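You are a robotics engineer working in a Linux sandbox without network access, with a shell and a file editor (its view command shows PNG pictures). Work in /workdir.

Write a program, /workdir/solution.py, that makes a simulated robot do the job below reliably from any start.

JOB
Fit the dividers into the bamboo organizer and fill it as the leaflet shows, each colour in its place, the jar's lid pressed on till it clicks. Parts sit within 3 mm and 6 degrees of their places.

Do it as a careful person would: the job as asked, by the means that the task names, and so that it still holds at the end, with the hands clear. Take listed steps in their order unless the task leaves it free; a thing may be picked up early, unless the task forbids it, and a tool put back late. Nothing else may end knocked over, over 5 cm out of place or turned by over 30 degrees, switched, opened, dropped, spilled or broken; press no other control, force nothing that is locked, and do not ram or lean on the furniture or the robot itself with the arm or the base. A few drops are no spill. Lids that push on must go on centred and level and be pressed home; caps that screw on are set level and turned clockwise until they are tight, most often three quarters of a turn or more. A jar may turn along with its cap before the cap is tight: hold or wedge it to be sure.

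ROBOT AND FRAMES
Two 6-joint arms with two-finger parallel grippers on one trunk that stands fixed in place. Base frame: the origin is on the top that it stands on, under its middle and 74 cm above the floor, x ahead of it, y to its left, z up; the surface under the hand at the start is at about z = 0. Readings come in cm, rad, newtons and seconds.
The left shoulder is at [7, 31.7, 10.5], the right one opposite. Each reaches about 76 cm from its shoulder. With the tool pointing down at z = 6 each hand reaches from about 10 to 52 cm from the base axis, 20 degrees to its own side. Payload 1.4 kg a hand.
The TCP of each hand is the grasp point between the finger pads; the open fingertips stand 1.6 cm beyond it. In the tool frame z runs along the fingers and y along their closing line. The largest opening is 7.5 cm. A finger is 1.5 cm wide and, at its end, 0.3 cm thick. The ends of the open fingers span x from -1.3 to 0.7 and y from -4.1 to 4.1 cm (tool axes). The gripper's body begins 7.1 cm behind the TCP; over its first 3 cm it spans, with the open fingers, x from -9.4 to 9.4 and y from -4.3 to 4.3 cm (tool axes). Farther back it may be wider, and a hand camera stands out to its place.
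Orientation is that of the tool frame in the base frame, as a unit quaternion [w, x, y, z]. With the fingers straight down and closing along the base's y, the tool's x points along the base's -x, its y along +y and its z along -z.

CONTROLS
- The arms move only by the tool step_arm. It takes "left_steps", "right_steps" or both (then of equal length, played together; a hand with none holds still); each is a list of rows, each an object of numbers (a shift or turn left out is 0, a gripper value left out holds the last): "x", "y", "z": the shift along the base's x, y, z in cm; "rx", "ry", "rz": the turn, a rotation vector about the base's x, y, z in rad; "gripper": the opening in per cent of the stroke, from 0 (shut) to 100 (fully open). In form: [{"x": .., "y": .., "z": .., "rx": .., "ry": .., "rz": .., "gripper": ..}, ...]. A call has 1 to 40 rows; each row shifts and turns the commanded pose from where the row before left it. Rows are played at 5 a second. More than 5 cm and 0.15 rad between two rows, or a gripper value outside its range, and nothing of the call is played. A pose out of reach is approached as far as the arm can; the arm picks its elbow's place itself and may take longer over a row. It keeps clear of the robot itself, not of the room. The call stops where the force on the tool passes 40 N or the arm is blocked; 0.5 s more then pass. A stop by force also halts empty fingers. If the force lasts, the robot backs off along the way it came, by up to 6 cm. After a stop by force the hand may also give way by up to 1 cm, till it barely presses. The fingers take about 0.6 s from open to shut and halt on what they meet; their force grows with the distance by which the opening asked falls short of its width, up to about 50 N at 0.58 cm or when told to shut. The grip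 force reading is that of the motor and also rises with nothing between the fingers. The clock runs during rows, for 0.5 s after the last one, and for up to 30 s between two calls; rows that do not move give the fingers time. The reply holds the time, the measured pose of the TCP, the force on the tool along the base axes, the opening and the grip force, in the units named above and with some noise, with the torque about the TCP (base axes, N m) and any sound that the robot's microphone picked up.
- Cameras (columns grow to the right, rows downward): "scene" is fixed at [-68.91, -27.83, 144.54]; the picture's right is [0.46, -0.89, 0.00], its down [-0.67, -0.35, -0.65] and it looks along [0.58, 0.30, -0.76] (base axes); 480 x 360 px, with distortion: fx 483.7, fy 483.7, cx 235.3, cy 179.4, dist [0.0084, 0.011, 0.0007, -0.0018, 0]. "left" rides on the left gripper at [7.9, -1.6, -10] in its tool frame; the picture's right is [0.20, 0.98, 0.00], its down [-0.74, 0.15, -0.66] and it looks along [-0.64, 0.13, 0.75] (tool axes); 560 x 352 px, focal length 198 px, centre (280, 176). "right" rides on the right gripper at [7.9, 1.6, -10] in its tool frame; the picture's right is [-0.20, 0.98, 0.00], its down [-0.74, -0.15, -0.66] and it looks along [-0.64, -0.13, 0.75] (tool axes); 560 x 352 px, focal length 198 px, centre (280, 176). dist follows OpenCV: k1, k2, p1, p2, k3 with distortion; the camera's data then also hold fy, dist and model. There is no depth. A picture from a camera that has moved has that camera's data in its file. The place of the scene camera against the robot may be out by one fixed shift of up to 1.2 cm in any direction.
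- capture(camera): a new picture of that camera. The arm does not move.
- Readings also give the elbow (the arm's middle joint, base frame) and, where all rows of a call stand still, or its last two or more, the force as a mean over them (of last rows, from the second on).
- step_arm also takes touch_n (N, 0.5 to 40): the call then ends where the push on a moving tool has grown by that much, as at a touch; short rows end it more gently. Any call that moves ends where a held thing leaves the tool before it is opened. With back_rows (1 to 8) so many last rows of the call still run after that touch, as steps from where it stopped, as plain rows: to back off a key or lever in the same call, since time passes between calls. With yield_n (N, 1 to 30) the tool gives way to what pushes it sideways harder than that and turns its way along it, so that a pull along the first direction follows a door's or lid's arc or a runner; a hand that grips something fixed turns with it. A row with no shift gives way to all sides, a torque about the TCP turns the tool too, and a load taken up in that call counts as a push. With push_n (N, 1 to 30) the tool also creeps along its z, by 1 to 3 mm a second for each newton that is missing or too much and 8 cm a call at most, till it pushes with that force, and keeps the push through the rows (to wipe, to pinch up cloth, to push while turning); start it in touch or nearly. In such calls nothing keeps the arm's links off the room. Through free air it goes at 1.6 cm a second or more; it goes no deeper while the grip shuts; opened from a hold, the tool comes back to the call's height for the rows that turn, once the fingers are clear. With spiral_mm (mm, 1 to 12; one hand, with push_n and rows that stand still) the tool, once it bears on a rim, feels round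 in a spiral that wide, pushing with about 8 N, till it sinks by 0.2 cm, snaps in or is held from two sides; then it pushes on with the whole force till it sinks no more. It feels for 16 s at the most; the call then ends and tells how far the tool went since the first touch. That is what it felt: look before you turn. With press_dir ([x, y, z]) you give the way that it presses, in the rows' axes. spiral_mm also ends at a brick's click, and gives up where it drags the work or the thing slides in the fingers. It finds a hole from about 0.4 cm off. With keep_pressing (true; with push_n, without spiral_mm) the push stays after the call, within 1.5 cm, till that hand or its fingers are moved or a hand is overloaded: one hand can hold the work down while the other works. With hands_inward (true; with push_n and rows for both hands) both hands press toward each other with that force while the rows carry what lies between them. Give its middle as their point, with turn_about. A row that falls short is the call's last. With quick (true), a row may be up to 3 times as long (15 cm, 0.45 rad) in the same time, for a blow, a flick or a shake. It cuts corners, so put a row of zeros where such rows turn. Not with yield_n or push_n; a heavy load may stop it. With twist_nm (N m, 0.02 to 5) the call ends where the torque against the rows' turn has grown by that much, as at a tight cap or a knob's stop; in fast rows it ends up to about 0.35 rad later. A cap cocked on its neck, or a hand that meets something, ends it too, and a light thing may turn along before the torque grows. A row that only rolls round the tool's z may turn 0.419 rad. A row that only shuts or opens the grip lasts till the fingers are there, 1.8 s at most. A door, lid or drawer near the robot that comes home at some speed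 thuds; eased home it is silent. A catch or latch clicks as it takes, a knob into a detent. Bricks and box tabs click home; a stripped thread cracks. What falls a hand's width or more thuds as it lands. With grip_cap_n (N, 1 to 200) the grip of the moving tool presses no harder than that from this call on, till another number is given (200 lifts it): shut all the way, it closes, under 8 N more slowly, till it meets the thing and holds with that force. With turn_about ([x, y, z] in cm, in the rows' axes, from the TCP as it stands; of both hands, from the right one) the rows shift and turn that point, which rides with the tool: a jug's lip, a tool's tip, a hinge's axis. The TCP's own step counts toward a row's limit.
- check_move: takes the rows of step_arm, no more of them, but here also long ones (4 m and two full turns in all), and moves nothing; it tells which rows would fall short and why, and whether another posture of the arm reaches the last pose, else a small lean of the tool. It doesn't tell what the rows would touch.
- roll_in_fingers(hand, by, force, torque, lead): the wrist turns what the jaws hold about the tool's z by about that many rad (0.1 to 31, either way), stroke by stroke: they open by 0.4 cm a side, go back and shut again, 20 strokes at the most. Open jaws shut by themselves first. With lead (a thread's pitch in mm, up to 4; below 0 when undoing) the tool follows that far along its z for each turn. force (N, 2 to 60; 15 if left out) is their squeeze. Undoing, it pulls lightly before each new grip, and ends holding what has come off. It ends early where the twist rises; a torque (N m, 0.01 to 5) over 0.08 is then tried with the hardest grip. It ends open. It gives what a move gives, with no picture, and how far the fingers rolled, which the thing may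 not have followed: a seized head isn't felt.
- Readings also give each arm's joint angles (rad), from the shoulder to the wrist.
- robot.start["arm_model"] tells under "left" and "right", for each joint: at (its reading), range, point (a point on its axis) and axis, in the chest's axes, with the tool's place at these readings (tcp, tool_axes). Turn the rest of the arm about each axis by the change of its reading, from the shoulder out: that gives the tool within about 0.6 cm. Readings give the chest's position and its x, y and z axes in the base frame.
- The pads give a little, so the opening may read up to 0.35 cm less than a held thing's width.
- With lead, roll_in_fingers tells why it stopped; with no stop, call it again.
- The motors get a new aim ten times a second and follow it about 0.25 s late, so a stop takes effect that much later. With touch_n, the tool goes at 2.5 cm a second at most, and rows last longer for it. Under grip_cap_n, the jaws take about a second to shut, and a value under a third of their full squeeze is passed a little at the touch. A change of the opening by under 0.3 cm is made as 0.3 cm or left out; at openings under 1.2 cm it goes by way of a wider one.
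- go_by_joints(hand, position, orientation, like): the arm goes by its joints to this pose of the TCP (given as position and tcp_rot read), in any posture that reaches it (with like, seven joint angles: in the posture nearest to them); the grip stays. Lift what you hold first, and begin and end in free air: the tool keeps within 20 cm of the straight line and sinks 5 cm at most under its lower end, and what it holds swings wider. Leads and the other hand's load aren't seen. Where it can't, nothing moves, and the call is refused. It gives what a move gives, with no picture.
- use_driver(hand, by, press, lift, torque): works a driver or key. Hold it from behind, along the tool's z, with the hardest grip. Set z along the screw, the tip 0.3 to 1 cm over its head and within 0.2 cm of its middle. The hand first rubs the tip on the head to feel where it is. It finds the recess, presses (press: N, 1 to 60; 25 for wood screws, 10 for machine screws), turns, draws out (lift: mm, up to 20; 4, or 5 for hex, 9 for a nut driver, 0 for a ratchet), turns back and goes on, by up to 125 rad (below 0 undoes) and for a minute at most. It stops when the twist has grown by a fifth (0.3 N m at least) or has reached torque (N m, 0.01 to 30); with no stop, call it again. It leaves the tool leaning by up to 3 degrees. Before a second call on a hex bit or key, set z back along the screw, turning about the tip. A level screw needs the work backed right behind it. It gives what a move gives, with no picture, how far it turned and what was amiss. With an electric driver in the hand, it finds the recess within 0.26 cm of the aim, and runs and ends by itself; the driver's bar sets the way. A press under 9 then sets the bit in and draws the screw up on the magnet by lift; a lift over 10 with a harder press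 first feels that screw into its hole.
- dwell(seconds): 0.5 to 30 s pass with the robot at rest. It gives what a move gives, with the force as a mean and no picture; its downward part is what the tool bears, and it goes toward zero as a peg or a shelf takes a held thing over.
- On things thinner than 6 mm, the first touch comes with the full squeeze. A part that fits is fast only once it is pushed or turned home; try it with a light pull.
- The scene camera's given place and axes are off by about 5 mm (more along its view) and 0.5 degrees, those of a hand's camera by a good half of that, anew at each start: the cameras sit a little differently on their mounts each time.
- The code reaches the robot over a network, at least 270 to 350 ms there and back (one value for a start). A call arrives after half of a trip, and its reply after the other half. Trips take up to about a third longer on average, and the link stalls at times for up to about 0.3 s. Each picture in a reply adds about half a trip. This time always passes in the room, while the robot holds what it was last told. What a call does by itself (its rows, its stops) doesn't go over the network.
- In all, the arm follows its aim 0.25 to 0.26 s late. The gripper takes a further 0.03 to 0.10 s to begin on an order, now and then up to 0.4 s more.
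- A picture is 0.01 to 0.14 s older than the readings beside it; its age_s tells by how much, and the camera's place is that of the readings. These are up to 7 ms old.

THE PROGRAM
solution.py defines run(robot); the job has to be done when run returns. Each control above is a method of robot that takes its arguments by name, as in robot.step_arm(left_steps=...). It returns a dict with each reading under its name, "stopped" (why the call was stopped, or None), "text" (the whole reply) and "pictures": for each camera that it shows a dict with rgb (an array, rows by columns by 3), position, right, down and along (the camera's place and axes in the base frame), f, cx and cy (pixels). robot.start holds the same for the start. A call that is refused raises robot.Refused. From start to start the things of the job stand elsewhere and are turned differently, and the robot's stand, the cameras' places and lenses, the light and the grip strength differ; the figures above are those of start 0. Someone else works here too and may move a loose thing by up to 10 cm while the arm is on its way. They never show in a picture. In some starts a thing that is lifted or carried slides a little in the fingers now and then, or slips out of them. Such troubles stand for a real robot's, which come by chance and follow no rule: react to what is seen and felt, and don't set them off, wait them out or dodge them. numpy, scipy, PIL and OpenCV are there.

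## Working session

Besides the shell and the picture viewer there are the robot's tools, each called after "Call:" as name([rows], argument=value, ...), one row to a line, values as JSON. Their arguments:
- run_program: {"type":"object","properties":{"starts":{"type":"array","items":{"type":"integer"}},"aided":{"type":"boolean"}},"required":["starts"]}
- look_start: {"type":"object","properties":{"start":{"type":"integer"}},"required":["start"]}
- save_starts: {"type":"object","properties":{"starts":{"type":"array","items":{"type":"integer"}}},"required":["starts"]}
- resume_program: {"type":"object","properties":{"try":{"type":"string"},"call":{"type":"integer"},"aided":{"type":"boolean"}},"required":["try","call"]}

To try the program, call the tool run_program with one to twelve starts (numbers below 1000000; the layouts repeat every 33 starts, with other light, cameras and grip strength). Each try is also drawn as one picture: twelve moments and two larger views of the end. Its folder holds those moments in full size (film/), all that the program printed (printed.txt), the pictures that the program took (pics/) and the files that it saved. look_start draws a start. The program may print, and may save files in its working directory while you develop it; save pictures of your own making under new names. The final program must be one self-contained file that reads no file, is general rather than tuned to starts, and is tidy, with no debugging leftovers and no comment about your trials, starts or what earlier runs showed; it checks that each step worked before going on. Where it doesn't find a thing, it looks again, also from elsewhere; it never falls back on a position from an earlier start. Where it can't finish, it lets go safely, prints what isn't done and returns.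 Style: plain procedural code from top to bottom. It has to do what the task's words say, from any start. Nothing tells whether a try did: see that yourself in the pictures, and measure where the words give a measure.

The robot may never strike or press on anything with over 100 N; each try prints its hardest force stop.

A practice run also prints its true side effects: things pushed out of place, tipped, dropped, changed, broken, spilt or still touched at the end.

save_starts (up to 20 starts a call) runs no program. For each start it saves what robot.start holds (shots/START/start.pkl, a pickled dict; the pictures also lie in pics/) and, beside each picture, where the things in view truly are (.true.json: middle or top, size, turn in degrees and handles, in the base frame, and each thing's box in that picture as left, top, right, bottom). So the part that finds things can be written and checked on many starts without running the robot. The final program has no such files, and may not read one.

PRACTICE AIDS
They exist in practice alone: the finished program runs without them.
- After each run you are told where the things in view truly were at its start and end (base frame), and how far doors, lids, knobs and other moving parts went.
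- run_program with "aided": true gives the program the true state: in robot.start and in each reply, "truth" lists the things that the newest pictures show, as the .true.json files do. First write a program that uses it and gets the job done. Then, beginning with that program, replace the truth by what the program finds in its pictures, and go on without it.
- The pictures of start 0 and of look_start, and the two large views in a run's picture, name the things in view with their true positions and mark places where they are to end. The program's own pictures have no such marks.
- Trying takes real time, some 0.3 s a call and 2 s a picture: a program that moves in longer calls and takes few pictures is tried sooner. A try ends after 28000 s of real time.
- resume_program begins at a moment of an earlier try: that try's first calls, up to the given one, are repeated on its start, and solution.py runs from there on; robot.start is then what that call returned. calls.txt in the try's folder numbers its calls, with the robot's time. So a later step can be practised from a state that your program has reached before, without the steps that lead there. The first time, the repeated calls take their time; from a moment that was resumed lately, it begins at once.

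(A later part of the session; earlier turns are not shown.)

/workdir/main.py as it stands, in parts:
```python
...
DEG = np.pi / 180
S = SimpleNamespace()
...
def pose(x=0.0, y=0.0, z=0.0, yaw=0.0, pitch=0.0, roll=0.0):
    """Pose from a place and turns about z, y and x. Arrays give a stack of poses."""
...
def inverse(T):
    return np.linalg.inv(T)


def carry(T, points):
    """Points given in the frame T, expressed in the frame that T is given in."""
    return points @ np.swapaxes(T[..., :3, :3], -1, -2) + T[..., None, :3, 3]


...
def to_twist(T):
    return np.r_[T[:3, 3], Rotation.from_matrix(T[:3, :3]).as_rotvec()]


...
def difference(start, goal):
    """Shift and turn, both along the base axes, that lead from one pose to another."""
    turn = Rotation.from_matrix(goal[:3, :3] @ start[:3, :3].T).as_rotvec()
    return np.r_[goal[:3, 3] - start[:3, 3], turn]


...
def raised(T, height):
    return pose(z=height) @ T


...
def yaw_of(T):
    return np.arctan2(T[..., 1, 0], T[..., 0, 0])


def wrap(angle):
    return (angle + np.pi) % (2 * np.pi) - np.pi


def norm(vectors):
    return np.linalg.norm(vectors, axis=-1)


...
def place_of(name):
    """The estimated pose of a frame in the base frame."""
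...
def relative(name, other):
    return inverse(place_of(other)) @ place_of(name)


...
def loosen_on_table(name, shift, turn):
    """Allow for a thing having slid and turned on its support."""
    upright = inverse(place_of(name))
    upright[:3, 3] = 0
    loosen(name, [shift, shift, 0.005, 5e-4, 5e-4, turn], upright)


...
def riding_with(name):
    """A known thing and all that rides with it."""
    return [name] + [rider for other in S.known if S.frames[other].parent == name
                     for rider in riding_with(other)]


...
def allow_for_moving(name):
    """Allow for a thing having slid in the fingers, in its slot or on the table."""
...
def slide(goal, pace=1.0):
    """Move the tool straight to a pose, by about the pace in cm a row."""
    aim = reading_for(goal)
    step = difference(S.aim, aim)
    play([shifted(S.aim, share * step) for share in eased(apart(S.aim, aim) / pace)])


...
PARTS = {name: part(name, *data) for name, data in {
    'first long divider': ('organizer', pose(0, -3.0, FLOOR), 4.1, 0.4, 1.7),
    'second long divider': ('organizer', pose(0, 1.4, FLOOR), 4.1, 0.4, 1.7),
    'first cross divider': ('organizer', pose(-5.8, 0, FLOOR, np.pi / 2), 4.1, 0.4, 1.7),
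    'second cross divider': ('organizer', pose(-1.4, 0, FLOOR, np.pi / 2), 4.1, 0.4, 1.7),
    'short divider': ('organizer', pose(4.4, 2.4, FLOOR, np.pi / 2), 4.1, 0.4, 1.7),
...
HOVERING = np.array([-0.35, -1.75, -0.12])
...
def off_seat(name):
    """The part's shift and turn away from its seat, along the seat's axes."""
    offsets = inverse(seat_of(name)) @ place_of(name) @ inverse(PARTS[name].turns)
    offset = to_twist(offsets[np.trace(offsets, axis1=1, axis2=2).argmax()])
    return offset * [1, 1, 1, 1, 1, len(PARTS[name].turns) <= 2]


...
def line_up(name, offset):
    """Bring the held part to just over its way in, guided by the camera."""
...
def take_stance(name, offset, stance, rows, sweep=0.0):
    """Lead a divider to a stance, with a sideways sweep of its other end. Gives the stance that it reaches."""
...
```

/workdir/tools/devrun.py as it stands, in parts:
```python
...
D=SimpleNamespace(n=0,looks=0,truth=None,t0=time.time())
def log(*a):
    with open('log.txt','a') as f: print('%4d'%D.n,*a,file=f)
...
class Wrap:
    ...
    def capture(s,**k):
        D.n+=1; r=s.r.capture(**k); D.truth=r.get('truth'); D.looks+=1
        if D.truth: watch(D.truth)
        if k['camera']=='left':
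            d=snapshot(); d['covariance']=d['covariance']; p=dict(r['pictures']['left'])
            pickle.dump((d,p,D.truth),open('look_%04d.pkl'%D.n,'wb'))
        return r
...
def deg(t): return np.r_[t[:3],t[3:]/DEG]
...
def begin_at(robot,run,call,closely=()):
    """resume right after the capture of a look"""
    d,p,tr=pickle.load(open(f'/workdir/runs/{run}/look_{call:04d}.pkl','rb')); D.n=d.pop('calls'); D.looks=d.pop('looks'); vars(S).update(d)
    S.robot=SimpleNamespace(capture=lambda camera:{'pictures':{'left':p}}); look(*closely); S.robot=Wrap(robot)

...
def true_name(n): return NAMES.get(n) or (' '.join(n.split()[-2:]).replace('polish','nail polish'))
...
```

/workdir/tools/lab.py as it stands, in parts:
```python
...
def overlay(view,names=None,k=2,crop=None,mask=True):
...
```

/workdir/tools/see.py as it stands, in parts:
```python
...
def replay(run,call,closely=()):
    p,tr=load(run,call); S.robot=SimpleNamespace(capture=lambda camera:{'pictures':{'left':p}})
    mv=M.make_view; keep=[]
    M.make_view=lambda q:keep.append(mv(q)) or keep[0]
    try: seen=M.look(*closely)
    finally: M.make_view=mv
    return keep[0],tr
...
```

```bash
cd /workdir; cat > tools/x_sum.py <<'E'
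import sys,re,glob
for f in glob.glob(f'/workdir/runs/{int(sys.argv[1]):03d}_start*/log.txt'):
    rows=[]
    for l in open(f):
        if ' start ' in l:
            a,b=[[float(x) for x in g.split()] for g in re.findall(r'\[(.*?)\]',l)]; rows.append((b[0],b[1],b[2],a[1],b[5]))
        if 'TRIAL' in l: tl=re.search(r'tilt \d+',l)[0]
        if 'OUTCOME' in l:
            print(re.search(r'\(.*\) \w+',l)[0].replace(' ',''),tl,' | '.join('%.2f %.2f %.2f y%.2f F%.0f'%r for r in rows[2:]).replace('0.','.')); rows=[]
        if 'TROUBLE' in l: print(l)
E
python3 tools/x_sum.py 23
```

```text
(0,0,0)True tilt 5 .22 -1.15 -.14 y-.04 F-0 | .76 -.62 -.07 y-.03 F0 | .86 -.54 -.07 y-.03 F0 | .86 .20 -.00 y-.05 F0 | 1.30 .80 .01 y-.07 F1
(0,0,0)False tilt 4 .01 -1.40 -.12 y-.16 F-2 | .24 -1.18 -.12 y-.05 F2
(0,0,0)True tilt 4 .07 -1.33 -.08 y-.04 F0 | .61 -.79 -.09 y-.03 F-0 | .35 -1.03 .06 y.02 F0 | .72 .06 .04 y.01 F1 | .96 .52 .08 y.02 F-0
(0.2,0,0)False tilt 4 .21 -1.21 .14 y-.07 F-1 | .64 -.88 -.11 y-.04 F3 | .75 -.79 -.09 y.01 F3 | .67 -.21 -.18 y.07 F2
(-0.2,0,0)True tilt 4 .10 -1.33 -.28 y-.08 F1 | .46 -1.00 -.32 y-.04 F1 | .57 -.81 -.08 y.01 F-0 | .65 -.02 -.03 y-.02 F-1 | 1.32 .88 .00 y-.04 F-0
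(0,0.15,0)False tilt 5 .02 -1.37 -.08 y.14 F0 | .59 -.92 -.23 y.17 F1 | .72 -.81 -.00 y.19 F1 | .55 -.16 .16 y.23 F5
(0,-0.15,0)False tilt 4 -.16 -1.58 -.07 y-.21 F-0 | .22 -1.20 -.15 y-.09 F0
(0,0,1)False tilt 5 .16 -1.29 -.27 y.02 F1 | .57 -1.06 -.36 y.11 F2 | .64 -.99 -.31 y.13 F1 | .65 .01 .22 y.03 F0 | .79 .18 .04 y.03 F4
(0,0,-1)True tilt 5 .24 -1.16 -.14 y-.02 F-0 | .67 -.70 -.11 y.02 F-1 | .67 -.70 .01 y.08 F-0 | .78 .12 .03 y-.02 F-1 | 1.28 .82 .06 y-.06 F0
(-0.2,0.15,0)False tilt 6 .04 -1.40 -.34 y.09 F1 | .45 -1.06 -.40 y.28 F1 | .51 -.96 -.30 y.35 F-0 | .56 -.30 -.34 y.28 F2
(-0.2,-0.15,0)False tilt 6 .02 -1.34 -.29 y-.22 F0 | .36 -1.03 -.23 y-.20 F0 | .72 -.64 -.01 y-.18 F0 | .55 -.09 -.06 y-.19 F0
(0.2,0.15,0)False tilt 6 -.05 -1.45 .09 y.14 F0 | .43 -1.15 -.04 y.20 F2 | .57 -1.07 .02 y.25 F1 | .65 .02 .40 y.19 F0 | .74 .11 .26 y.21 F6
(0.2,-0.15,0)False tilt 6 .23 -1.25 -.01 y-.13 F1 | .47 -1.07 -.00 y-.08 F2 | .61 -1.01 .07 y-.06 F2 | .66 -.10 .18 y-.09 F0
(0,0.3,0)False tilt 6 .07 -1.34 -.16 y.23 F-0 | .36 -1.17 -.24 y.45 F2 | .48 -1.19 -.29 y.43 F3 | .57 -.23 -.13 y.47 F1
(0,-0.3,0)True tilt 6 .12 -1.29 -.08 y-.25 F1 | .47 -.98 -.13 y-.24 F4 | .50 -.88 .02 y-.08 F1 | .78 .06 .10 y-.14 F1 | .93 .46 .07 y-.14 F5
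(0.35,0,0)False tilt 6 .05 -1.42 .18 y-.04 F0 | .33 -1.24 .12 y.02 F2 | .33 -1.31 .15 y.01 F2 | .47 -.44 .28 y.04 F2
(-0.35,0,0)False tilt 5 -.08 -1.49 -.43 y.14 F5 | .04 -1.43 -.43 y.46 F10
(0,0,0)False tilt 6 -.07 -1.50 -.13 y.01 F4 | .07 -1.42 -.05 y.77 F9
```

```bash
cd /workdir; cat > tools/x_ins2.py <<'E'
import sys; sys.path.insert(0,'/workdir/tools')
from devrun import *
def true_ends(name,fresh=True):
    if fresh: S.robot.capture(camera='left')
    T=[t for t in D.truth if t['name']==true_name(name)]; o=[t for t in D.truth if 'organizer' in t['name']][0]
    c=(place_of(name)@pose(z=2))[:3,3]; t=min(T,key=lambda t:norm(t['centre']-c))
    seat=pose(*o['centre'][:2],0,o['yaw']*DEG)@PARTS[name].place
    m=carry(inverse(seat),np.array(t['centre']))[0]; yaw=wrap(2*(t['yaw']*DEG-yaw_of(seat)))/2
    return 'c %s yaw %.0f tilt %d ft %s org %s %d'%(m-[0,0,2],yaw/DEG,t['tilt'],np.array(t['foot_top_z']),o['centre'][:2],o['yaw'])
def trials(robot,run,call,name,errs):
    begin_at(robot,run,call,['organizer']); M.TRACE=lambda *a:None
    for e in errs:
        off=pose(e[0],e[1],0,e[2]*DEG); line_up(name,off); log('TRIAL',e); log('   ',deg(off_seat(name)),true_ends(name))
        S.stance,S.trail=HOVERING,difference(S.reading,S.aim)[:3]
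        for st,rows,sw in (((0.6,-0.8,-0.12),6,0),((0.65,-0.6,0.25),3,0),((0.8,0.45,0.45),10,.15),((1.15,0.95,0.4),8,.3)):
            r=take_stance(name,off,st,rows,sw); log('   ',deg(off_seat(name)),true_ends(name),np.array(S.reply['left_contact_force']))
        slide(raised(place_of('hand'),5.6-off_seat(name)[2]),0.5); allow_for_moving(name); loosen_on_table('organizer',.2,.02)
E
cat > solution.py <<'E'
import sys; sys.path.insert(0,'/workdir/tools')
from x_ins2 import *
def run(robot):
    trials(robot,'021_start52',261,'second cross divider',[(0,0.15,0),(-.2,.15,0),(0,0,0),(0,.3,0),(.2,0,0),(0,-.3,0)])
E
```

```text
(no output)
```

Call:
resume_program(try="021_start52", call=261, aided=true)

```text
start 52: the program ran to its end; ended at 714 s after 121 calls; force stops 0; side effects: divider cross1 is still touched; picture: runs/024_start52/film.png
truly, at the start (base frame, cm): bamboo organizer middle [50.2, 1.0, 2.3], turned -178.0 degrees; long divider middle [75.5, 4.2, 2.5], turned 151.0 degrees; long divider middle [77.1, 7.2, 2.5], turned 151.0 degrees; cross divider middle [78.8, 10.2, 2.5], turned 151.0 degrees; cross divider middle [80.4, 13.2, 2.5], turned 151.0 degrees; short divider middle [82.1, 16.2, 2.5], turned 151.0 degrees; red nail polish middle [40.9, 18.6, 4.0], turned 143.0 degrees; teal nail polish middle [27.6, 12.7, 4.0], turned -155.0 degrees; yellow nail polish middle [29.8, 20.1, 4.0], turned 172.0 degrees; blue nail polish middle [10.7, 10.6, 4.0], turned 180.0 degrees; lipstick stand middle [31.9, -2.6, 2.7], turned -179.0 degrees; pink lipstick middle [35.8, 12.3, 3.6], turned 167.0 degrees; orange lipstick middle [30.3, 3.2, 3.6], turned -159.0 degrees; purple lipstick middle [20.3, 14.0, 3.6], turned -156.0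 degrees; cotton swab jar middle [17.5, 2.2, 3.5], turned 180.0 degrees; jar lid middle [26.4, -9.4, 0.7], turned 167.0 degrees
truly, at the end (base frame, cm): bamboo organizer middle [46.5, 2.7, 2.3], turned 106.0 degrees; long divider middle [45.1, 2.3, 2.5], turned 106.0 degrees; long divider middle [49.3, 3.6, 2.5], turned 106.0 degrees; cross divider middle [46.3, 1.2, 7.9], turned -164.0 degrees; cross divider middle [48.1, -2.9, 2.5], turned -164.0 degrees; short divider middle [64.6, 27.8, 2.5], turned 169.0 degrees; red nail polish middle [40.9, 18.6, 4.0], turned 143.0 degrees; teal nail polish middle [27.6, 12.7, 4.0], turned -155.0 degrees; yellow nail polish middle [29.8, 20.1, 4.0], turned 172.0 degrees; blue nail polish middle [10.7, 10.6, 4.0], turned 180.0 degrees; lipstick stand middle [31.9, -2.6, 2.7], turned -179.0 degrees; pink lipstick middle [35.8, 12.3, 3.6], turned 167.0 degrees; orange lipstick middle [30.3, 3.2, 3.6], turned -159.0 degrees; purple lipstick middle [20.3, 14.0, 3.6], turned -156.0 degrees; cotton swab jar middle [17.5, 2.2, 3.5], turned 180.0 degrees; leaflet middle [54.3, -22.5, 13.3], turned -171.0 degrees
```

```bash
cd /workdir; sed 's/ \+/ /g; s/\[ /[/g; s/ \]/]/g' runs/024_start52/log.txt
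```

```text
 275 TRIAL (0, 0.15, 0)
 276 [-0.25 0.35 5.34 0.37 5.91 -0.04] c [0.14 0.44 5.3] yaw 0 tilt 5 ft [5.2 10.4] org [46.7, 2.8] 107
 278 [-0.13 0.04 4.21 -0.29 5.65 -0.12] c [0.25 0.09 4.2] yaw 0 tilt 2 ft [4.4 8.9] org [46.7, 2.8] 107 [1.5 -0.3 1.9]
 280 TRUE inhand second cross divider [-1.33 -0.1 0.01] tilt 1 (-5) op 0.33
 280 [0.01 0.1 4.19 -0.31 5.63 -0.14] c [0.34 0.06 4.2] yaw 0 tilt 1 ft [4.5 8.8] org [46.7, 2.8] 107 [2. 0. 0.9]
 282 [0.03 0.07 3.7 -0.3 2.94 0.34] c [0.25 0.09 3.8] yaw 0 tilt 2 ft [4. 8.6] org [46.7, 2.8] 107 [-0.8 1.8 0.2]
 284 TRUE inhand second cross divider [-1.5 -0.21 0.13] tilt 8 (6) op 0.33
 284 [0.26 0.06 3.06 -0.17 1.7 0.07] c [0.56 0.1 3.2] yaw 0 tilt 8 ft [2.7 8.7] org [46.6, 2.8] 107 [-0.5 -0.6 0.4]
 286 TRUE inhand second cross divider [-1.42 -0.22 0.13] tilt 7 (5) op 0.33
 295 TRIAL (-0.2, 0.15, 0)
 296 [-0.32 0.15 5.13 0.13 5.37 0.12] c [0.02 0.37 5.1] yaw 0 tilt 5 ft [5. 10.2] org [46.6, 2.8] 107
 298 [-0.5 0.24 4.41 0.23 5.9 0.22] c [-0.17 0.43 4.4] yaw 0 tilt 4 ft [4.4 9.4] org [46.6, 2.8] 107 [-1.1 1.5 -0.1]
 300 [-0.41 0.3 4.38 0.24 6.02 0.21] c [-0.17 0.43 4.3] yaw 0 tilt 3 ft [4.4 9.3] org [46.6, 2.8] 107 [1.8 0. 2.5]
 302 [-0.31 0.35 4. 0.07 3.14 0.47] c [-0.05 0.5 4.1] yaw 0 tilt 0 ft [4.5 8.6] org [46.6, 2.8] 107 [-0.8 2.8 0.6]
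 304 [-0.58 0.38 3.85 0.52 3.1 0.72] c [-0.21 0.65 4.] yaw 1 tilt 1 ft [4.4 8.6] org [46.6, 2.8] 107 [-0.6 -0.5 7.6]
 314 TRIAL (0, 0, 0)
 315 [-0.11 -0.05 5.18 -0.13 5.32 -0.01] c [0.18 0.22 5.1] yaw 0 tilt 5 ft [5. 10.2] org [46.6, 2.8] 107
 317 [-0.01 -0.1 4.25 -0.27 5.48 -0.09] c [0.25 0.09 4.2] yaw 0 tilt 5 ft [4.1 9.3] org [46.6, 2.8] 107 [1.4 0.5 0.7]
 319 [0.03 -0.07 4.21 -0.13 5.46 -0.02] c [0.34 0.06 4.2] yaw 0 tilt 5 ft [4. 9.3] org [46.6, 2.8] 107 [0.8 1.6 0.1]
 321 [0.06 -0.12 3.75 -0.12 2.81 0.32] c [0.22 -0. 3.8] yaw 0 tilt 2 ft [4. 8.6] org [46.6, 2.7] 107 [0.6 -0.3 1.4]
 323 [0.06 -0.17 3.33 -0.19 1.92 0.45] c [0.1 0.03 3.2] yaw 1 tilt 1 ft [3.6 7.9] org [46.5, 2.7] 106 [1.4 -0.5 0.4]
 335 TRIAL (0, 0.3, 0)
 336 [-0.09 0.27 5.19 0. 5.39 0.11] c [0.21 0.41 5.1] yaw 1 tilt 5 ft [4.9 10.3] org [46.5, 2.7] 106
 338 [-0.31 0.4 4.5 0.09 5.76 0.21] c [0.04 0.56 4.5] yaw 1 tilt 3 ft [4.6 9.4] org [46.5, 2.7] 106 [1.1 -0.4 1.8]
 340 [-0.16 0.46 4.33 -0.01 5.95 0.25] c [0.14 0.54 4.3] yaw 1 tilt 2 ft [4.6 9.1] org [46.5, 2.7] 106 [2.4 -0.4 1.9]
 342 [0.07 0.41 3.95 -0.05 2.63 0.33] c [0.51 0.74 4.1] yaw 1 tilt 2 ft [4.4 8.8] org [46.5, 2.7] 106 [-1.3 1.4 2.9]
 344 [-0.08 0.49 3.86 0.36 2.67 0.43] c [0.32 0.8 4.1] yaw 1 tilt 1 ft [4.4 8.7] org [46.5, 2.7] 106 [0. -1.2 7.]
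 353 TRIAL (0.2, 0, 0)
 354 [0.13 0. 5.09 0.16 5.32 0.02] c [0.47 0.23 5.1] yaw 0 tilt 6 ft [4.9 10.4] org [46.5, 2.7] 106
 356 [-0.02 -0. 4.36 0.19 5.85 -0.09] c [0.34 0.17 4.5] yaw 0 tilt 4 ft [4.5 9.4] org [46.5, 2.7] 106 [1.2 -1.6 1.4]
 358 [0.19 0.03 4.3 -0.03 5.75 -0.27] c [0.41 0.04 4.5] yaw 1 tilt 3 ft [4.5 9.4] org [46.5, 2.7] 106 [1.1 -0.1 1.]
 360 [0.42 0.04 3.79 -0.09 2.28 0.18] c [0.66 0.18 4.] yaw 1 tilt 1 ft [4.4 8.6] org [46.5, 2.7] 106 [-1.1 1.4 0.4]
 362 [0.29 -0. 3.38 0.17 1.86 0.33] c [0.54 0.11 3.6] yaw 1 tilt 4 ft [3.6 8.6] org [46.5, 2.7] 106 [1. -0.5 2.7]
 372 TRIAL (0, -0.3, 0)
 373 [-0.17 -0.3 5.2 -0.24 5.6 -0.3] c [0.17 -0.1 5.2] yaw 0 tilt 6 ft [4.9 10.6] org [46.5, 2.7] 106
 375 [-0.23 -0.48 4.46 -0.3 5.88 -0.26] c [0.14 -0.19 4.6] yaw 0 tilt 4 ft [4.6 9.6] org [46.5, 2.7] 106 [-0.2 -1.5 2.4]
 377 [-0.06 -0.37 4.38 0.06 6.01 -0.04] c [0.23 -0.22 4.5] yaw 0 tilt 3 ft [4.6 9.4] org [46.5, 2.7] 106 [0.3 0.9 1.1]
 379 [0.34 -0.44 3.84 -0.28 2.34 0.1] c [0.67 -0.14 4.] yaw 0 tilt 1 ft [4.5 8.6] org [46.5, 2.7] 106 [0.5 -1.1 3.1]
 381 [0.23 -0.31 3.54 0.18 1.9 0.39] c [0.61 -0.01 3.8] yaw 1 tilt 3 ft [3.9 8.6] org [46.5, 2.7] 106 [0.9 -0.4 4.2]
```

```bash
cd /workdir/tools; export OMP_NUM_THREADS=1 OPENBLAS_NUM_THREADS=1; python3 - <<'E'
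from see import *
M.TRACE=lambda *a:None
for c in (314,):
    v,tr=replay('024_start52',c,['organizer'])
    v.rgb=(v.rgb/255)**.55*255
    im=overlay(v,k=3,crop=(0,0,560,200)); raw=cv2.resize(v.rgb[:200,:,::-1].astype(np.uint8),None,fx=3,fy=3,interpolation=cv2.INTER_CUBIC)
    cv2.imwrite('../v/a.png',np.vstack([raw,im]))
    r=fit(v,riding_with('organizer')); print(r.share,r.creases,r.length)
    for n in DIVIDERS[:3]: print(n,off_seat(n))
    print(to_twist(inverse(S.mount)@S.frames['camera'].local), to_twist(relative('second cross divider','hand')), S.joint_error/DEG)
E
```

```text
0.8072727272727273 0.9608610567514677 825
first long divider [ 0.01  0.01 -0.04 -0.    0.   -0.  ]
second long divider [ 0.04 -0.02 -0.03  0.    0.    0.  ]
first cross divider [0.03 0.   0.03 0.01 0.   0.01]
[-0.08  0.05 -0.23 -0.01 -0.   -0.  ] [ 2.83  0.    2.65  2.96 -0.01 -1.05] [-0.86  1.19 -0.31  4.84  0.13 -1.54]
```

View /workdir/v/a.png

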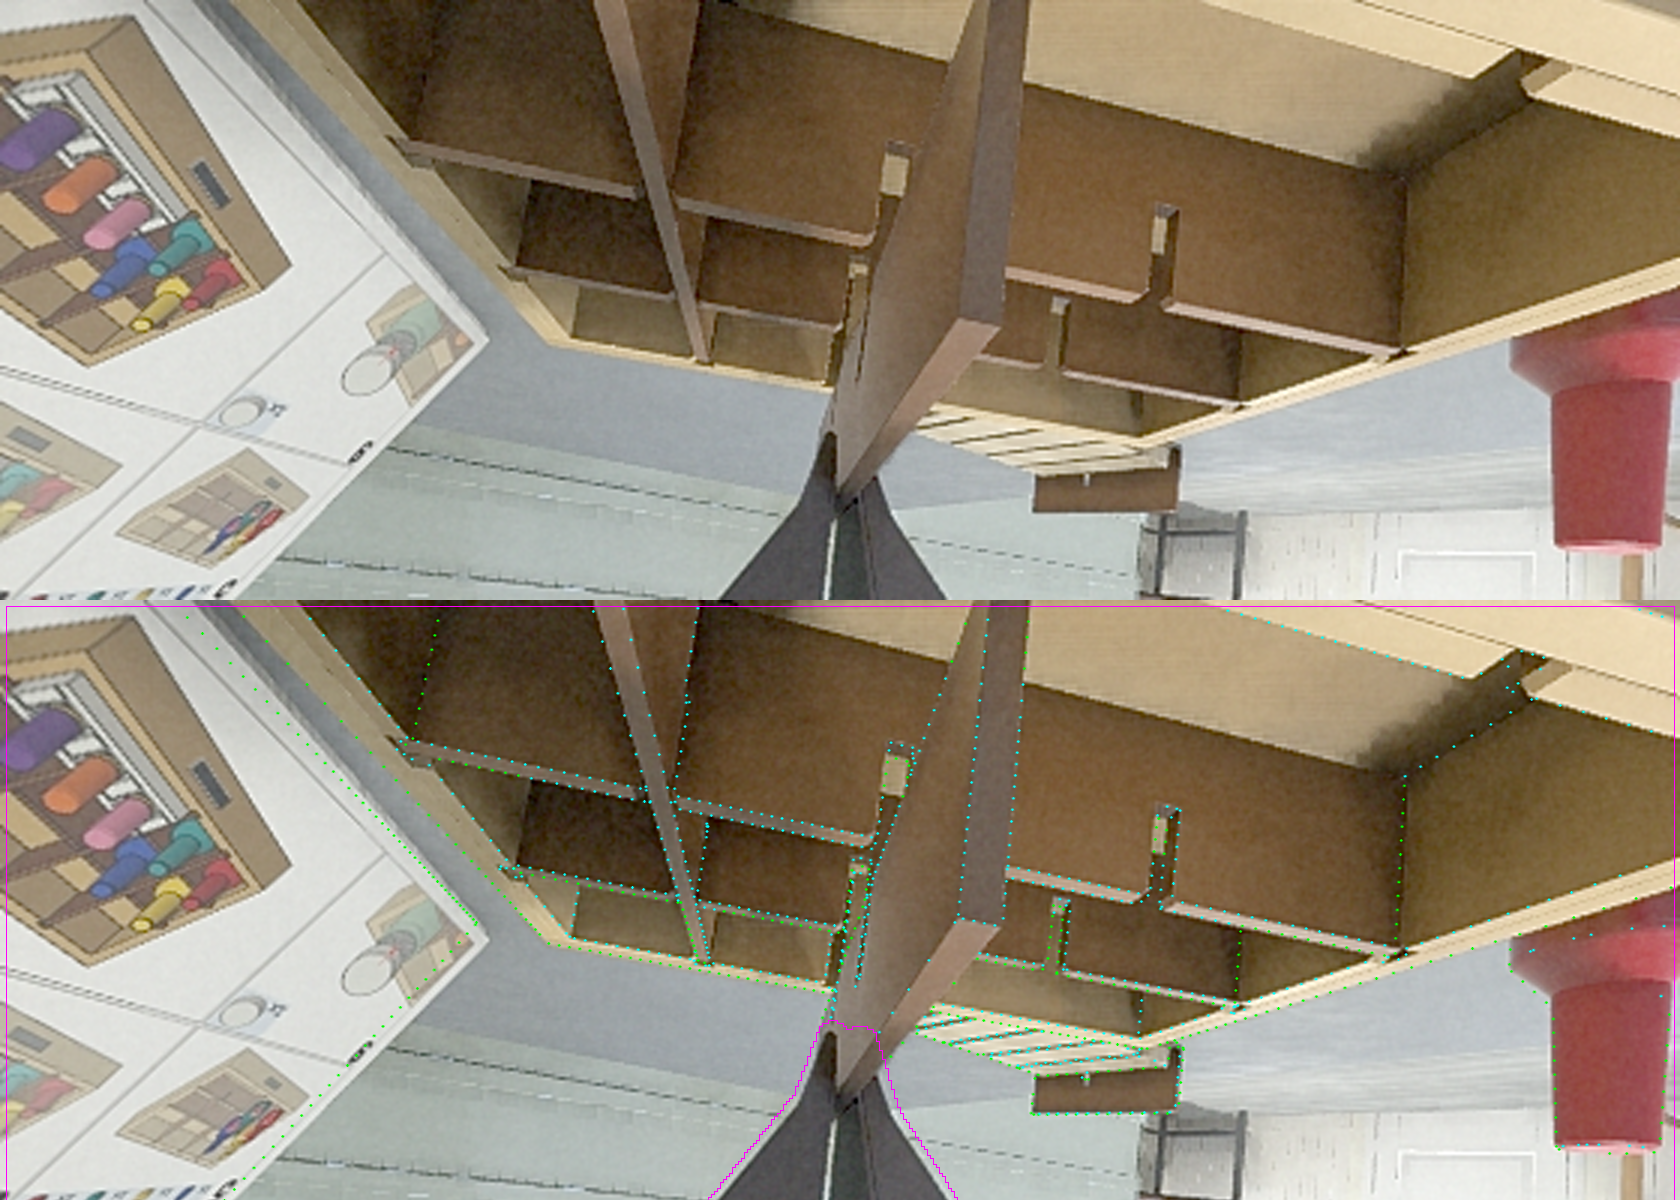

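```bash
cd /workdir; ls; wc -l src/*.py
```

```text
__pycache__
build.py
main.py
pics
runs
shots
solution.py
src
start0
tools
v
  161 src/a_math.py
  149 src/b_shapes.py
  159 src/c_filter.py
  259 src/d_vision.py
  291 src/e_seeing.py
  132 src/f_ways.py
  127 src/g_moves.py
  158 src/h_grips.py
  192 src/i_put.py
  211 src/j_drag.py
   53 src/y_survey.py
  127 src/z_run.py
 2019 total
```

```bash
cd /workdir; cat src/a_math.py src/b_shapes.py
```

```text
"""Fit the dividers into the bamboo organizer and fill it as the leaflet shows.

The left arm does the work. Its hand camera measures the things, the held part and the
arm's own error by fitting shape models to the pictures, and one Kalman filter keeps all
of these estimates. Lengths are in cm, angles in rad, and poses are 4 x 4 matrices.
"""
from types import SimpleNamespace

import cv2
import numpy as np
from scipy.sparse import csr_matrix
from scipy.sparse.csgraph import dijkstra
from scipy.spatial import ConvexHull
from scipy.spatial.transform import Rotation

DEG = np.pi / 180
S = SimpleNamespace()


class Trouble(Exception):
    """A step did not work."""


# ---------------------------------------------------------------- poses

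def pose(x=0.0, y=0.0, z=0.0, yaw=0.0, pitch=0.0, roll=0.0):
    """Pose from a place and turns about z, y and x. Arrays give a stack of poses."""
    x, y, z, yaw, pitch, roll = np.broadcast_arrays(x, y, z, yaw, pitch, roll)
    ca, sa, cb, sb, cc, sc = (f(a) for a in (yaw, pitch, roll) for f in (np.cos, np.sin))
    zero = np.zeros(x.shape)
    rows = [ca * cb, ca * sb * sc - sa * cc, ca * sb * cc + sa * sc, x,
            sa * cb, sa * sb * sc + ca * cc, sa * sb * cc - ca * sc, y,
            -sb, cb * sc, cb * cc, z, zero, zero, zero, zero + 1]
    return np.stack(rows, -1).reshape(x.shape + (4, 4))


def tool_pose(x, y, z, heading, tilt):
    """Tool pointing down, its fingertips swung out along the heading by the tilt."""
    return pose(x, y, z, heading, np.pi - tilt)


def inverse(T):
    return np.linalg.inv(T)


def carry(T, points):
    """Points given in the frame T, expressed in the frame that T is given in."""
    return points @ np.swapaxes(T[..., :3, :3], -1, -2) + T[..., None, :3, 3]


def from_twist(twist):
    T = np.eye(4)
    T[:3, :3] = cv2.Rodrigues(np.array(twist[3:], float))[0]
    T[:3, 3] = twist[:3]
    return T


def to_twist(T):
    return np.r_[T[:3, 3], Rotation.from_matrix(T[:3, :3]).as_rotvec()]


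def adjoint(T):
    """Matrix that takes a twist from the frame T to the frame that T is given in."""
    R = T[:3, :3]
    return np.block([[R, np.cross(T[:3, 3], R.T).T], [np.zeros((3, 3)), R]])


def difference(start, goal):
    """Shift and turn, both along the base axes, that lead from one pose to another."""
    turn = Rotation.from_matrix(goal[:3, :3] @ start[:3, :3].T).as_rotvec()
    return np.r_[goal[:3, 3] - start[:3, 3], turn]


def shifted(T, step):
    """The pose after a shift and a turn along the base axes."""
    moved = from_twist(step) @ T
    moved[:3, 3] = T[:3, 3] + step[:3]
    return moved


def raised(T, height):
    return pose(z=height) @ T


def apart(start, goals):
    """How far a pose is from others, a turn counting as the way of a point 12 cm out."""
    return norm(goals[..., :3, 3] - start[:3, 3]) + 8.5 * norm(norm(goals[..., :3, :3] - start[:3, :3]))


def yaw_of(T):
    return np.arctan2(T[..., 1, 0], T[..., 0, 0])


def wrap(angle):
    return (angle + np.pi) % (2 * np.pi) - np.pi


def norm(vectors):
    return np.linalg.norm(vectors, axis=-1)


def unit(vectors):
    return vectors / (norm(vectors)[..., None] + 1e-12)


def combinations(*choices):
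    """Every combination of the choices, as one flat array for each of them."""
    return [grid.ravel() for grid in np.meshgrid(*choices, indexing='ij')]


# ---------------------------------------------------------------- the left arm

ARM_BASE = np.array([6.0, 30.0])
SHOULDER_OUT, SHOULDER_UP = 2.0, 10.5
UPPER_ARM, FOREARM, WRIST_LINK, ELBOW_BEND = 26.4, 25.22, 7.37, 0.2404
WRIST_IN_TOOL = np.array([-4.4, 0.0, -16.66, 1.0])
JOINT_RANGE = np.array([[-2.58, 3.01], [-1.53, 2.05], [0.42, 3.05],
                        [-1.535, 1.535], [0.04, 3.1], [-2.059, 2.059]])


def links_of(joints):
    """Frames on the six joints and of the tool, for one or many sets of joint angles."""
    q = np.moveaxis(joints, -1, 0)
    base = pose(*ARM_BASE, SHOULDER_UP, -q[0])
    shoulder = base @ pose(SHOULDER_OUT, pitch=q[1])
    elbow = shoulder @ pose(z=UPPER_ARM, pitch=q[2] - ELBOW_BEND)
    bend = elbow @ pose(z=FOREARM, pitch=q[3] + ELBOW_BEND)
    wrist = bend @ pose(z=WRIST_LINK, roll=np.pi / 2 - q[4])
    roll = wrist @ pose(yaw=-q[5])
    return base, shoulder, elbow, bend, wrist, roll, roll @ pose(*-WRIST_IN_TOOL[:3])


def joints_for(tools):
    """Joint angles for tool poses. For a pose out of reach the elbow is straight."""
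    wrist = tools @ WRIST_IN_TOOL
    out = wrist[..., :2] - ARM_BASE
    azimuth = np.arctan2(out[..., 1], out[..., 0])
    M = pose(yaw=-azimuth) @ tools
    pitch = np.arctan2(M[..., 0, 2], M[..., 2, 2]) % (2 * np.pi)
    r = norm(out) - SHOULDER_OUT - WRIST_LINK * np.sin(pitch)
    z = wrist[..., 2] - SHOULDER_UP - WRIST_LINK * np.cos(pitch)
    cosine = (r * r + z * z - UPPER_ARM ** 2 - FOREARM ** 2) / (2 * UPPER_ARM * FOREARM)
    fold = np.arccos(np.clip(cosine, -1, 1))
    lift = np.arctan2(r, z) - np.arctan2(FOREARM * np.sin(fold), UPPER_ARM + FOREARM * np.cos(fold))
    joints = np.stack([-azimuth, lift, fold + ELBOW_BEND, pitch - lift - fold - ELBOW_BEND,
                       np.pi / 2 + np.arcsin(np.clip(M[..., 1, 2], -1, 1)),
                       -np.arctan2(M[..., 1, 0], M[..., 1, 1])], -1)
    return joints


def room_of(joints):
    """How far the joints stay inside their ranges. For the elbow, 1 cm of reach counts as 0.1."""
    room = np.minimum(joints - JOINT_RANGE[:, 0], JOINT_RANGE[:, 1] - joints)
    spare_reach = 6.45 * np.square((joints[..., 2] - ELBOW_BEND).clip(0)) - 0.21
    return np.minimum(room.min(-1), spare_reach / 10)


def joint_screws(joints):
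    """The twist in the base frame that a turn of each joint gives the tool."""
    screws = [adjoint(link)[:, axis] for link, axis in zip(links_of(joints), (5, 4, 4, 4, 3, 5))]
    return np.array(screws).T * [-1, 1, 1, 1, -1, -1]


# ---------------------------------------------------------------- shapes

def solid(corners, colour):
    """A convex solid with its faces, and its edges as two ends and two face normals."""
    corners = np.array(corners, float)
    hull = ConvexHull(corners)
    normals = hull.equations[:, :3]
    edges = [[*corners[np.delete(triangle, k)], normals[face], normals[other]]
             for face, triangle in enumerate(hull.simplices)
             for k, other in enumerate(hull.neighbors[face])
             if other > face and normals[face] @ normals[other] < 0.9999]
    return dict(corners=corners, planes=np.unique(hull.equations.round(6), axis=0),
                edges=np.array(edges), colour=colour)


def box(xs, ys, zs, colour):
    return solid([(x, y, z) for x in xs for y in ys for z in zs], colour)


def drum(profile, colour):
    """A round solid from pairs of radius and height."""
    angles = np.arange(24) * 15 * DEG
    return solid([(1.005 * r * np.cos(a), 1.005 * r * np.sin(a), z)
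                  for r, z in profile for a in angles], colour)


def between(low, high, cuts, width):
    """The stretches from low to high that cuts of this width leave."""
    ends = [low, *(cut + side * width / 2 for cut in sorted(cuts) for side in (-1, 1)), high]
    return list(zip(ends[::2], ends[1::2]))


def shape(parts):
    """Convex solids joined into one shape. Its skin is a set of points along its edges."""
    most = max(len(part['planes']) for part in parts)
    corners = np.vstack([part['corners'] for part in parts])
    low, high = corners.min(0), corners.max(0)
    edges = np.vstack([part['edges'] for part in parts])
    skin = np.vstack([np.linspace(a, b, int(3 * norm(b - a)) + 2) for a, b in edges[:, :2]])
    skin = skin[np.unique((skin / 0.8).round(), axis=0, return_index=True)[1]]
    return SimpleNamespace(
        planes=np.array([np.resize(part['planes'], (most, 4)) for part in parts]),
        colours=np.array([COLOUR_NAMES.index(part['colour']) for part in parts]),
        edges=edges, skin=skin, corners=corners, middle=(low + high) / 2, half=(high - low) / 2)


def organizer_shape():
    parts = [box((-10.4, 10.4), (-7.6, 7.6), (0, FLOOR), 'bamboo')]
    for side in (-1, 1):
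        parts.append(box((-11, 11), (7.6 * side, 8.2 * side), (0, RIM), 'bamboo'))
        parts.append(box((10.4 * side, 11 * side), (-7.6, 7.6), (0, RIM), 'bamboo'))
        for xs in between(-10.4, 10.4, GROOVES_X if side > 0 else GROOVES_X[:2], GROOVE):
            parts.append(box(xs, (7.2 * side, 7.6 * side), (FLOOR, RIM), 'bamboo'))
        for ys in between(-7.2, 7.2, GROOVES_Y, GROOVE):
            parts.append(box((10 * side, 10.4 * side), ys, (FLOOR, RIM), 'bamboo'))
    return shape(parts)


def divider_shape(length, notches, notched_on_top):
    whole, cut = ((0, 2), (2, 4)) if notched_on_top else ((2, 4), (0, 2))
    parts = [box((-length / 2, length / 2), (-0.2, 0.2), whole, 'brown')]
    parts += [box(xs, (-0.2, 0.2), cut, 'brown')
              for xs in between(-length / 2, length / 2, notches, NOTCH)]
    return shape(parts)


def rack_shape():
    return shape([box((-4.5, 4.5), (-8.2, 8.2), (0, SLOT_FLOOR), 'pale')] +
                 [box((-4.5, 4.5), ys, (SLOT_FLOOR, 1.7), 'pale')
                  for ys in between(-8.2, 8.2, SLOTS.values(), 0.6)])


def stand_shape():
    return shape([box((-5.4, 5.4), (-1.8, 1.8), (0, HOLE_FLOOR), 'white')] +
                 [box((-5.4, 5.4), (side * HOLE / 2, side * 1.8), (HOLE_FLOOR, 5.4), 'white')
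                  for side in (-1, 1)] +
                 [box(xs, (-HOLE / 2, HOLE / 2), (HOLE_FLOOR, 5.4), 'white')
                  for xs in between(-5.4, 5.4, (-HOLE_PITCH, 0, HOLE_PITCH), HOLE)])


def polish_shape(colour):
    return shape([drum([(1.6, 0), (1.65, 3.17), (0.82, 4.47)], colour),
                  drum([(0.87, 4.47), (0.75, 8)], colour)])


def lipstick_shape(colour):
    return shape([drum([(0.94, 0), (0.94, 2.4)], 'black'),
                  drum([(1.0, 2.4), (1.0, 7.2)], colour)])


def finger_shape(side):
    """A finger, with its pad in the plane y = 0."""
    rings = [[(x, side * y, z) for x in (back, 0.72) for y in ys] for z, back, ys in
             [(1.42, -0.48, (0, 0.25)), (-1.23, -2.55, (0, 0.71)), (-6.6, -8.26, (0.69, 2.94))]]
    return shape([solid(rings[0] + rings[1], 'black'), solid(rings[1] + rings[2], 'black')])


# Mean and spread of each colour's redness, blueness and brightness against the table.
COLOURS = {
    'table': [(0.0, 0.0, -0.1), (0.03, 0.03, 0.28)],
    'white': [(0.02, -0.01, 0.4), (0.03, 0.04, 0.22)],
    'black': [(0.0, 0.01, -1.4), (0.06, 0.06, 0.33)],
    'bamboo': [(0.26, -0.49, 0.0), (0.05, 0.08, 0.4)],
    'pale': [(0.16, -0.26, -0.1), (0.04, 0.06, 0.35)],
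    'brown': [(0.39, -0.42, -0.6), (0.07, 0.1, 0.3)],
    'red': [(1.03, 0.06, -0.08), (0.22, 0.07, 0.33)],
    'teal': [(-0.78, 0.03, -0.25), (0.2, 0.05, 0.33)],
    'yellow': [(0.15, -1.05, 0.25), (0.06, 0.25, 0.33)],
    'blue': [(-0.25, 0.56, -0.12), (0.1, 0.12, 0.35)],
    'pink': [(0.56, 0.2, 0.2), (0.06, 0.06, 0.3)],
    'orange': [(0.7, -0.82, 0.2), (0.07, 0.17, 0.3)],
    'purple': [(0.38, 0.67, -0.18), (0.08, 0.13, 0.33)],
    'green': [(-0.26, -0.21, -0.15), (0.07, 0.06, 0.4)],
}
COLOUR_NAMES = list(COLOURS)
FLOOR, RIM, GROOVE, NOTCH, SLOT_FLOOR = 0.5, 4.6, 0.48, 0.5, 0.5
GROOVES_X, GROOVES_Y = (-5.8, -1.4, 4.4), (-3.0, 1.4)
HOLE, HOLE_PITCH, HOLE_FLOOR = 2.25, 3.4, 2.8
SLOTS = {'first long divider': 3.4, 'second long divider': 6.8, 'first cross divider': -3.4,
         'second cross divider': 0.0, 'short divider': -6.8}
FINGERS = ['finger -', 'finger +']
PADS = pose(-0.1, 0, 0.7)
ROBOT_PARTS = ['trunk', 'arm base', 'right hand']
DIVIDERS = list(SLOTS)
POLISHES = [colour + ' polish' for colour in ('red', 'teal', 'yellow', 'blue')]
LIPSTICKS = [colour + ' lipstick' for colour in ('pink', 'orange', 'purple')]

SHAPES = {
    'organizer': organizer_shape(),
    'rack': rack_shape(),
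    **{name: divider_shape(20.6, GROOVES_X, True) for name in DIVIDERS[:2]},
    **{name: divider_shape(15.0, GROOVES_Y, False) for name in DIVIDERS[2:4]},
    'short divider': divider_shape(10.2, [-1.0], False),
    **{name: polish_shape(name.split()[0]) for name in POLISHES},
    **{name: lipstick_shape(name.split()[0]) for name in LIPSTICKS},
    'stand': stand_shape(),
    'jar': shape([drum([(2.5, 0), (2.5, 6.3)], 'green'),
                  drum([(2.27, 6.3), (2.27, 7)], 'green')]),
    'lid': shape([drum([(2.6, 0), (2.6, 1.4)], 'white')]),
    'leaflet': shape([solid([(x, y, z) for y in (-21, 21)
                             for x, z in ((0, 0), (14, 26.5), (19.3, 0))], 'white')]),
    'trunk': shape([drum([(6.5, 0), (6.5, 10)], 'black'), drum([(3.5, 10), (3.5, 60)], 'black')]),
    'arm base': shape([drum([(4.5, 0), (4.5, 13)], 'black')]),
    'right hand': shape([drum([(5, -2), (10, 6), (10, 30)], 'black')]),
    'finger -': finger_shape(-1),
    'finger +': finger_shape(1),
}
```

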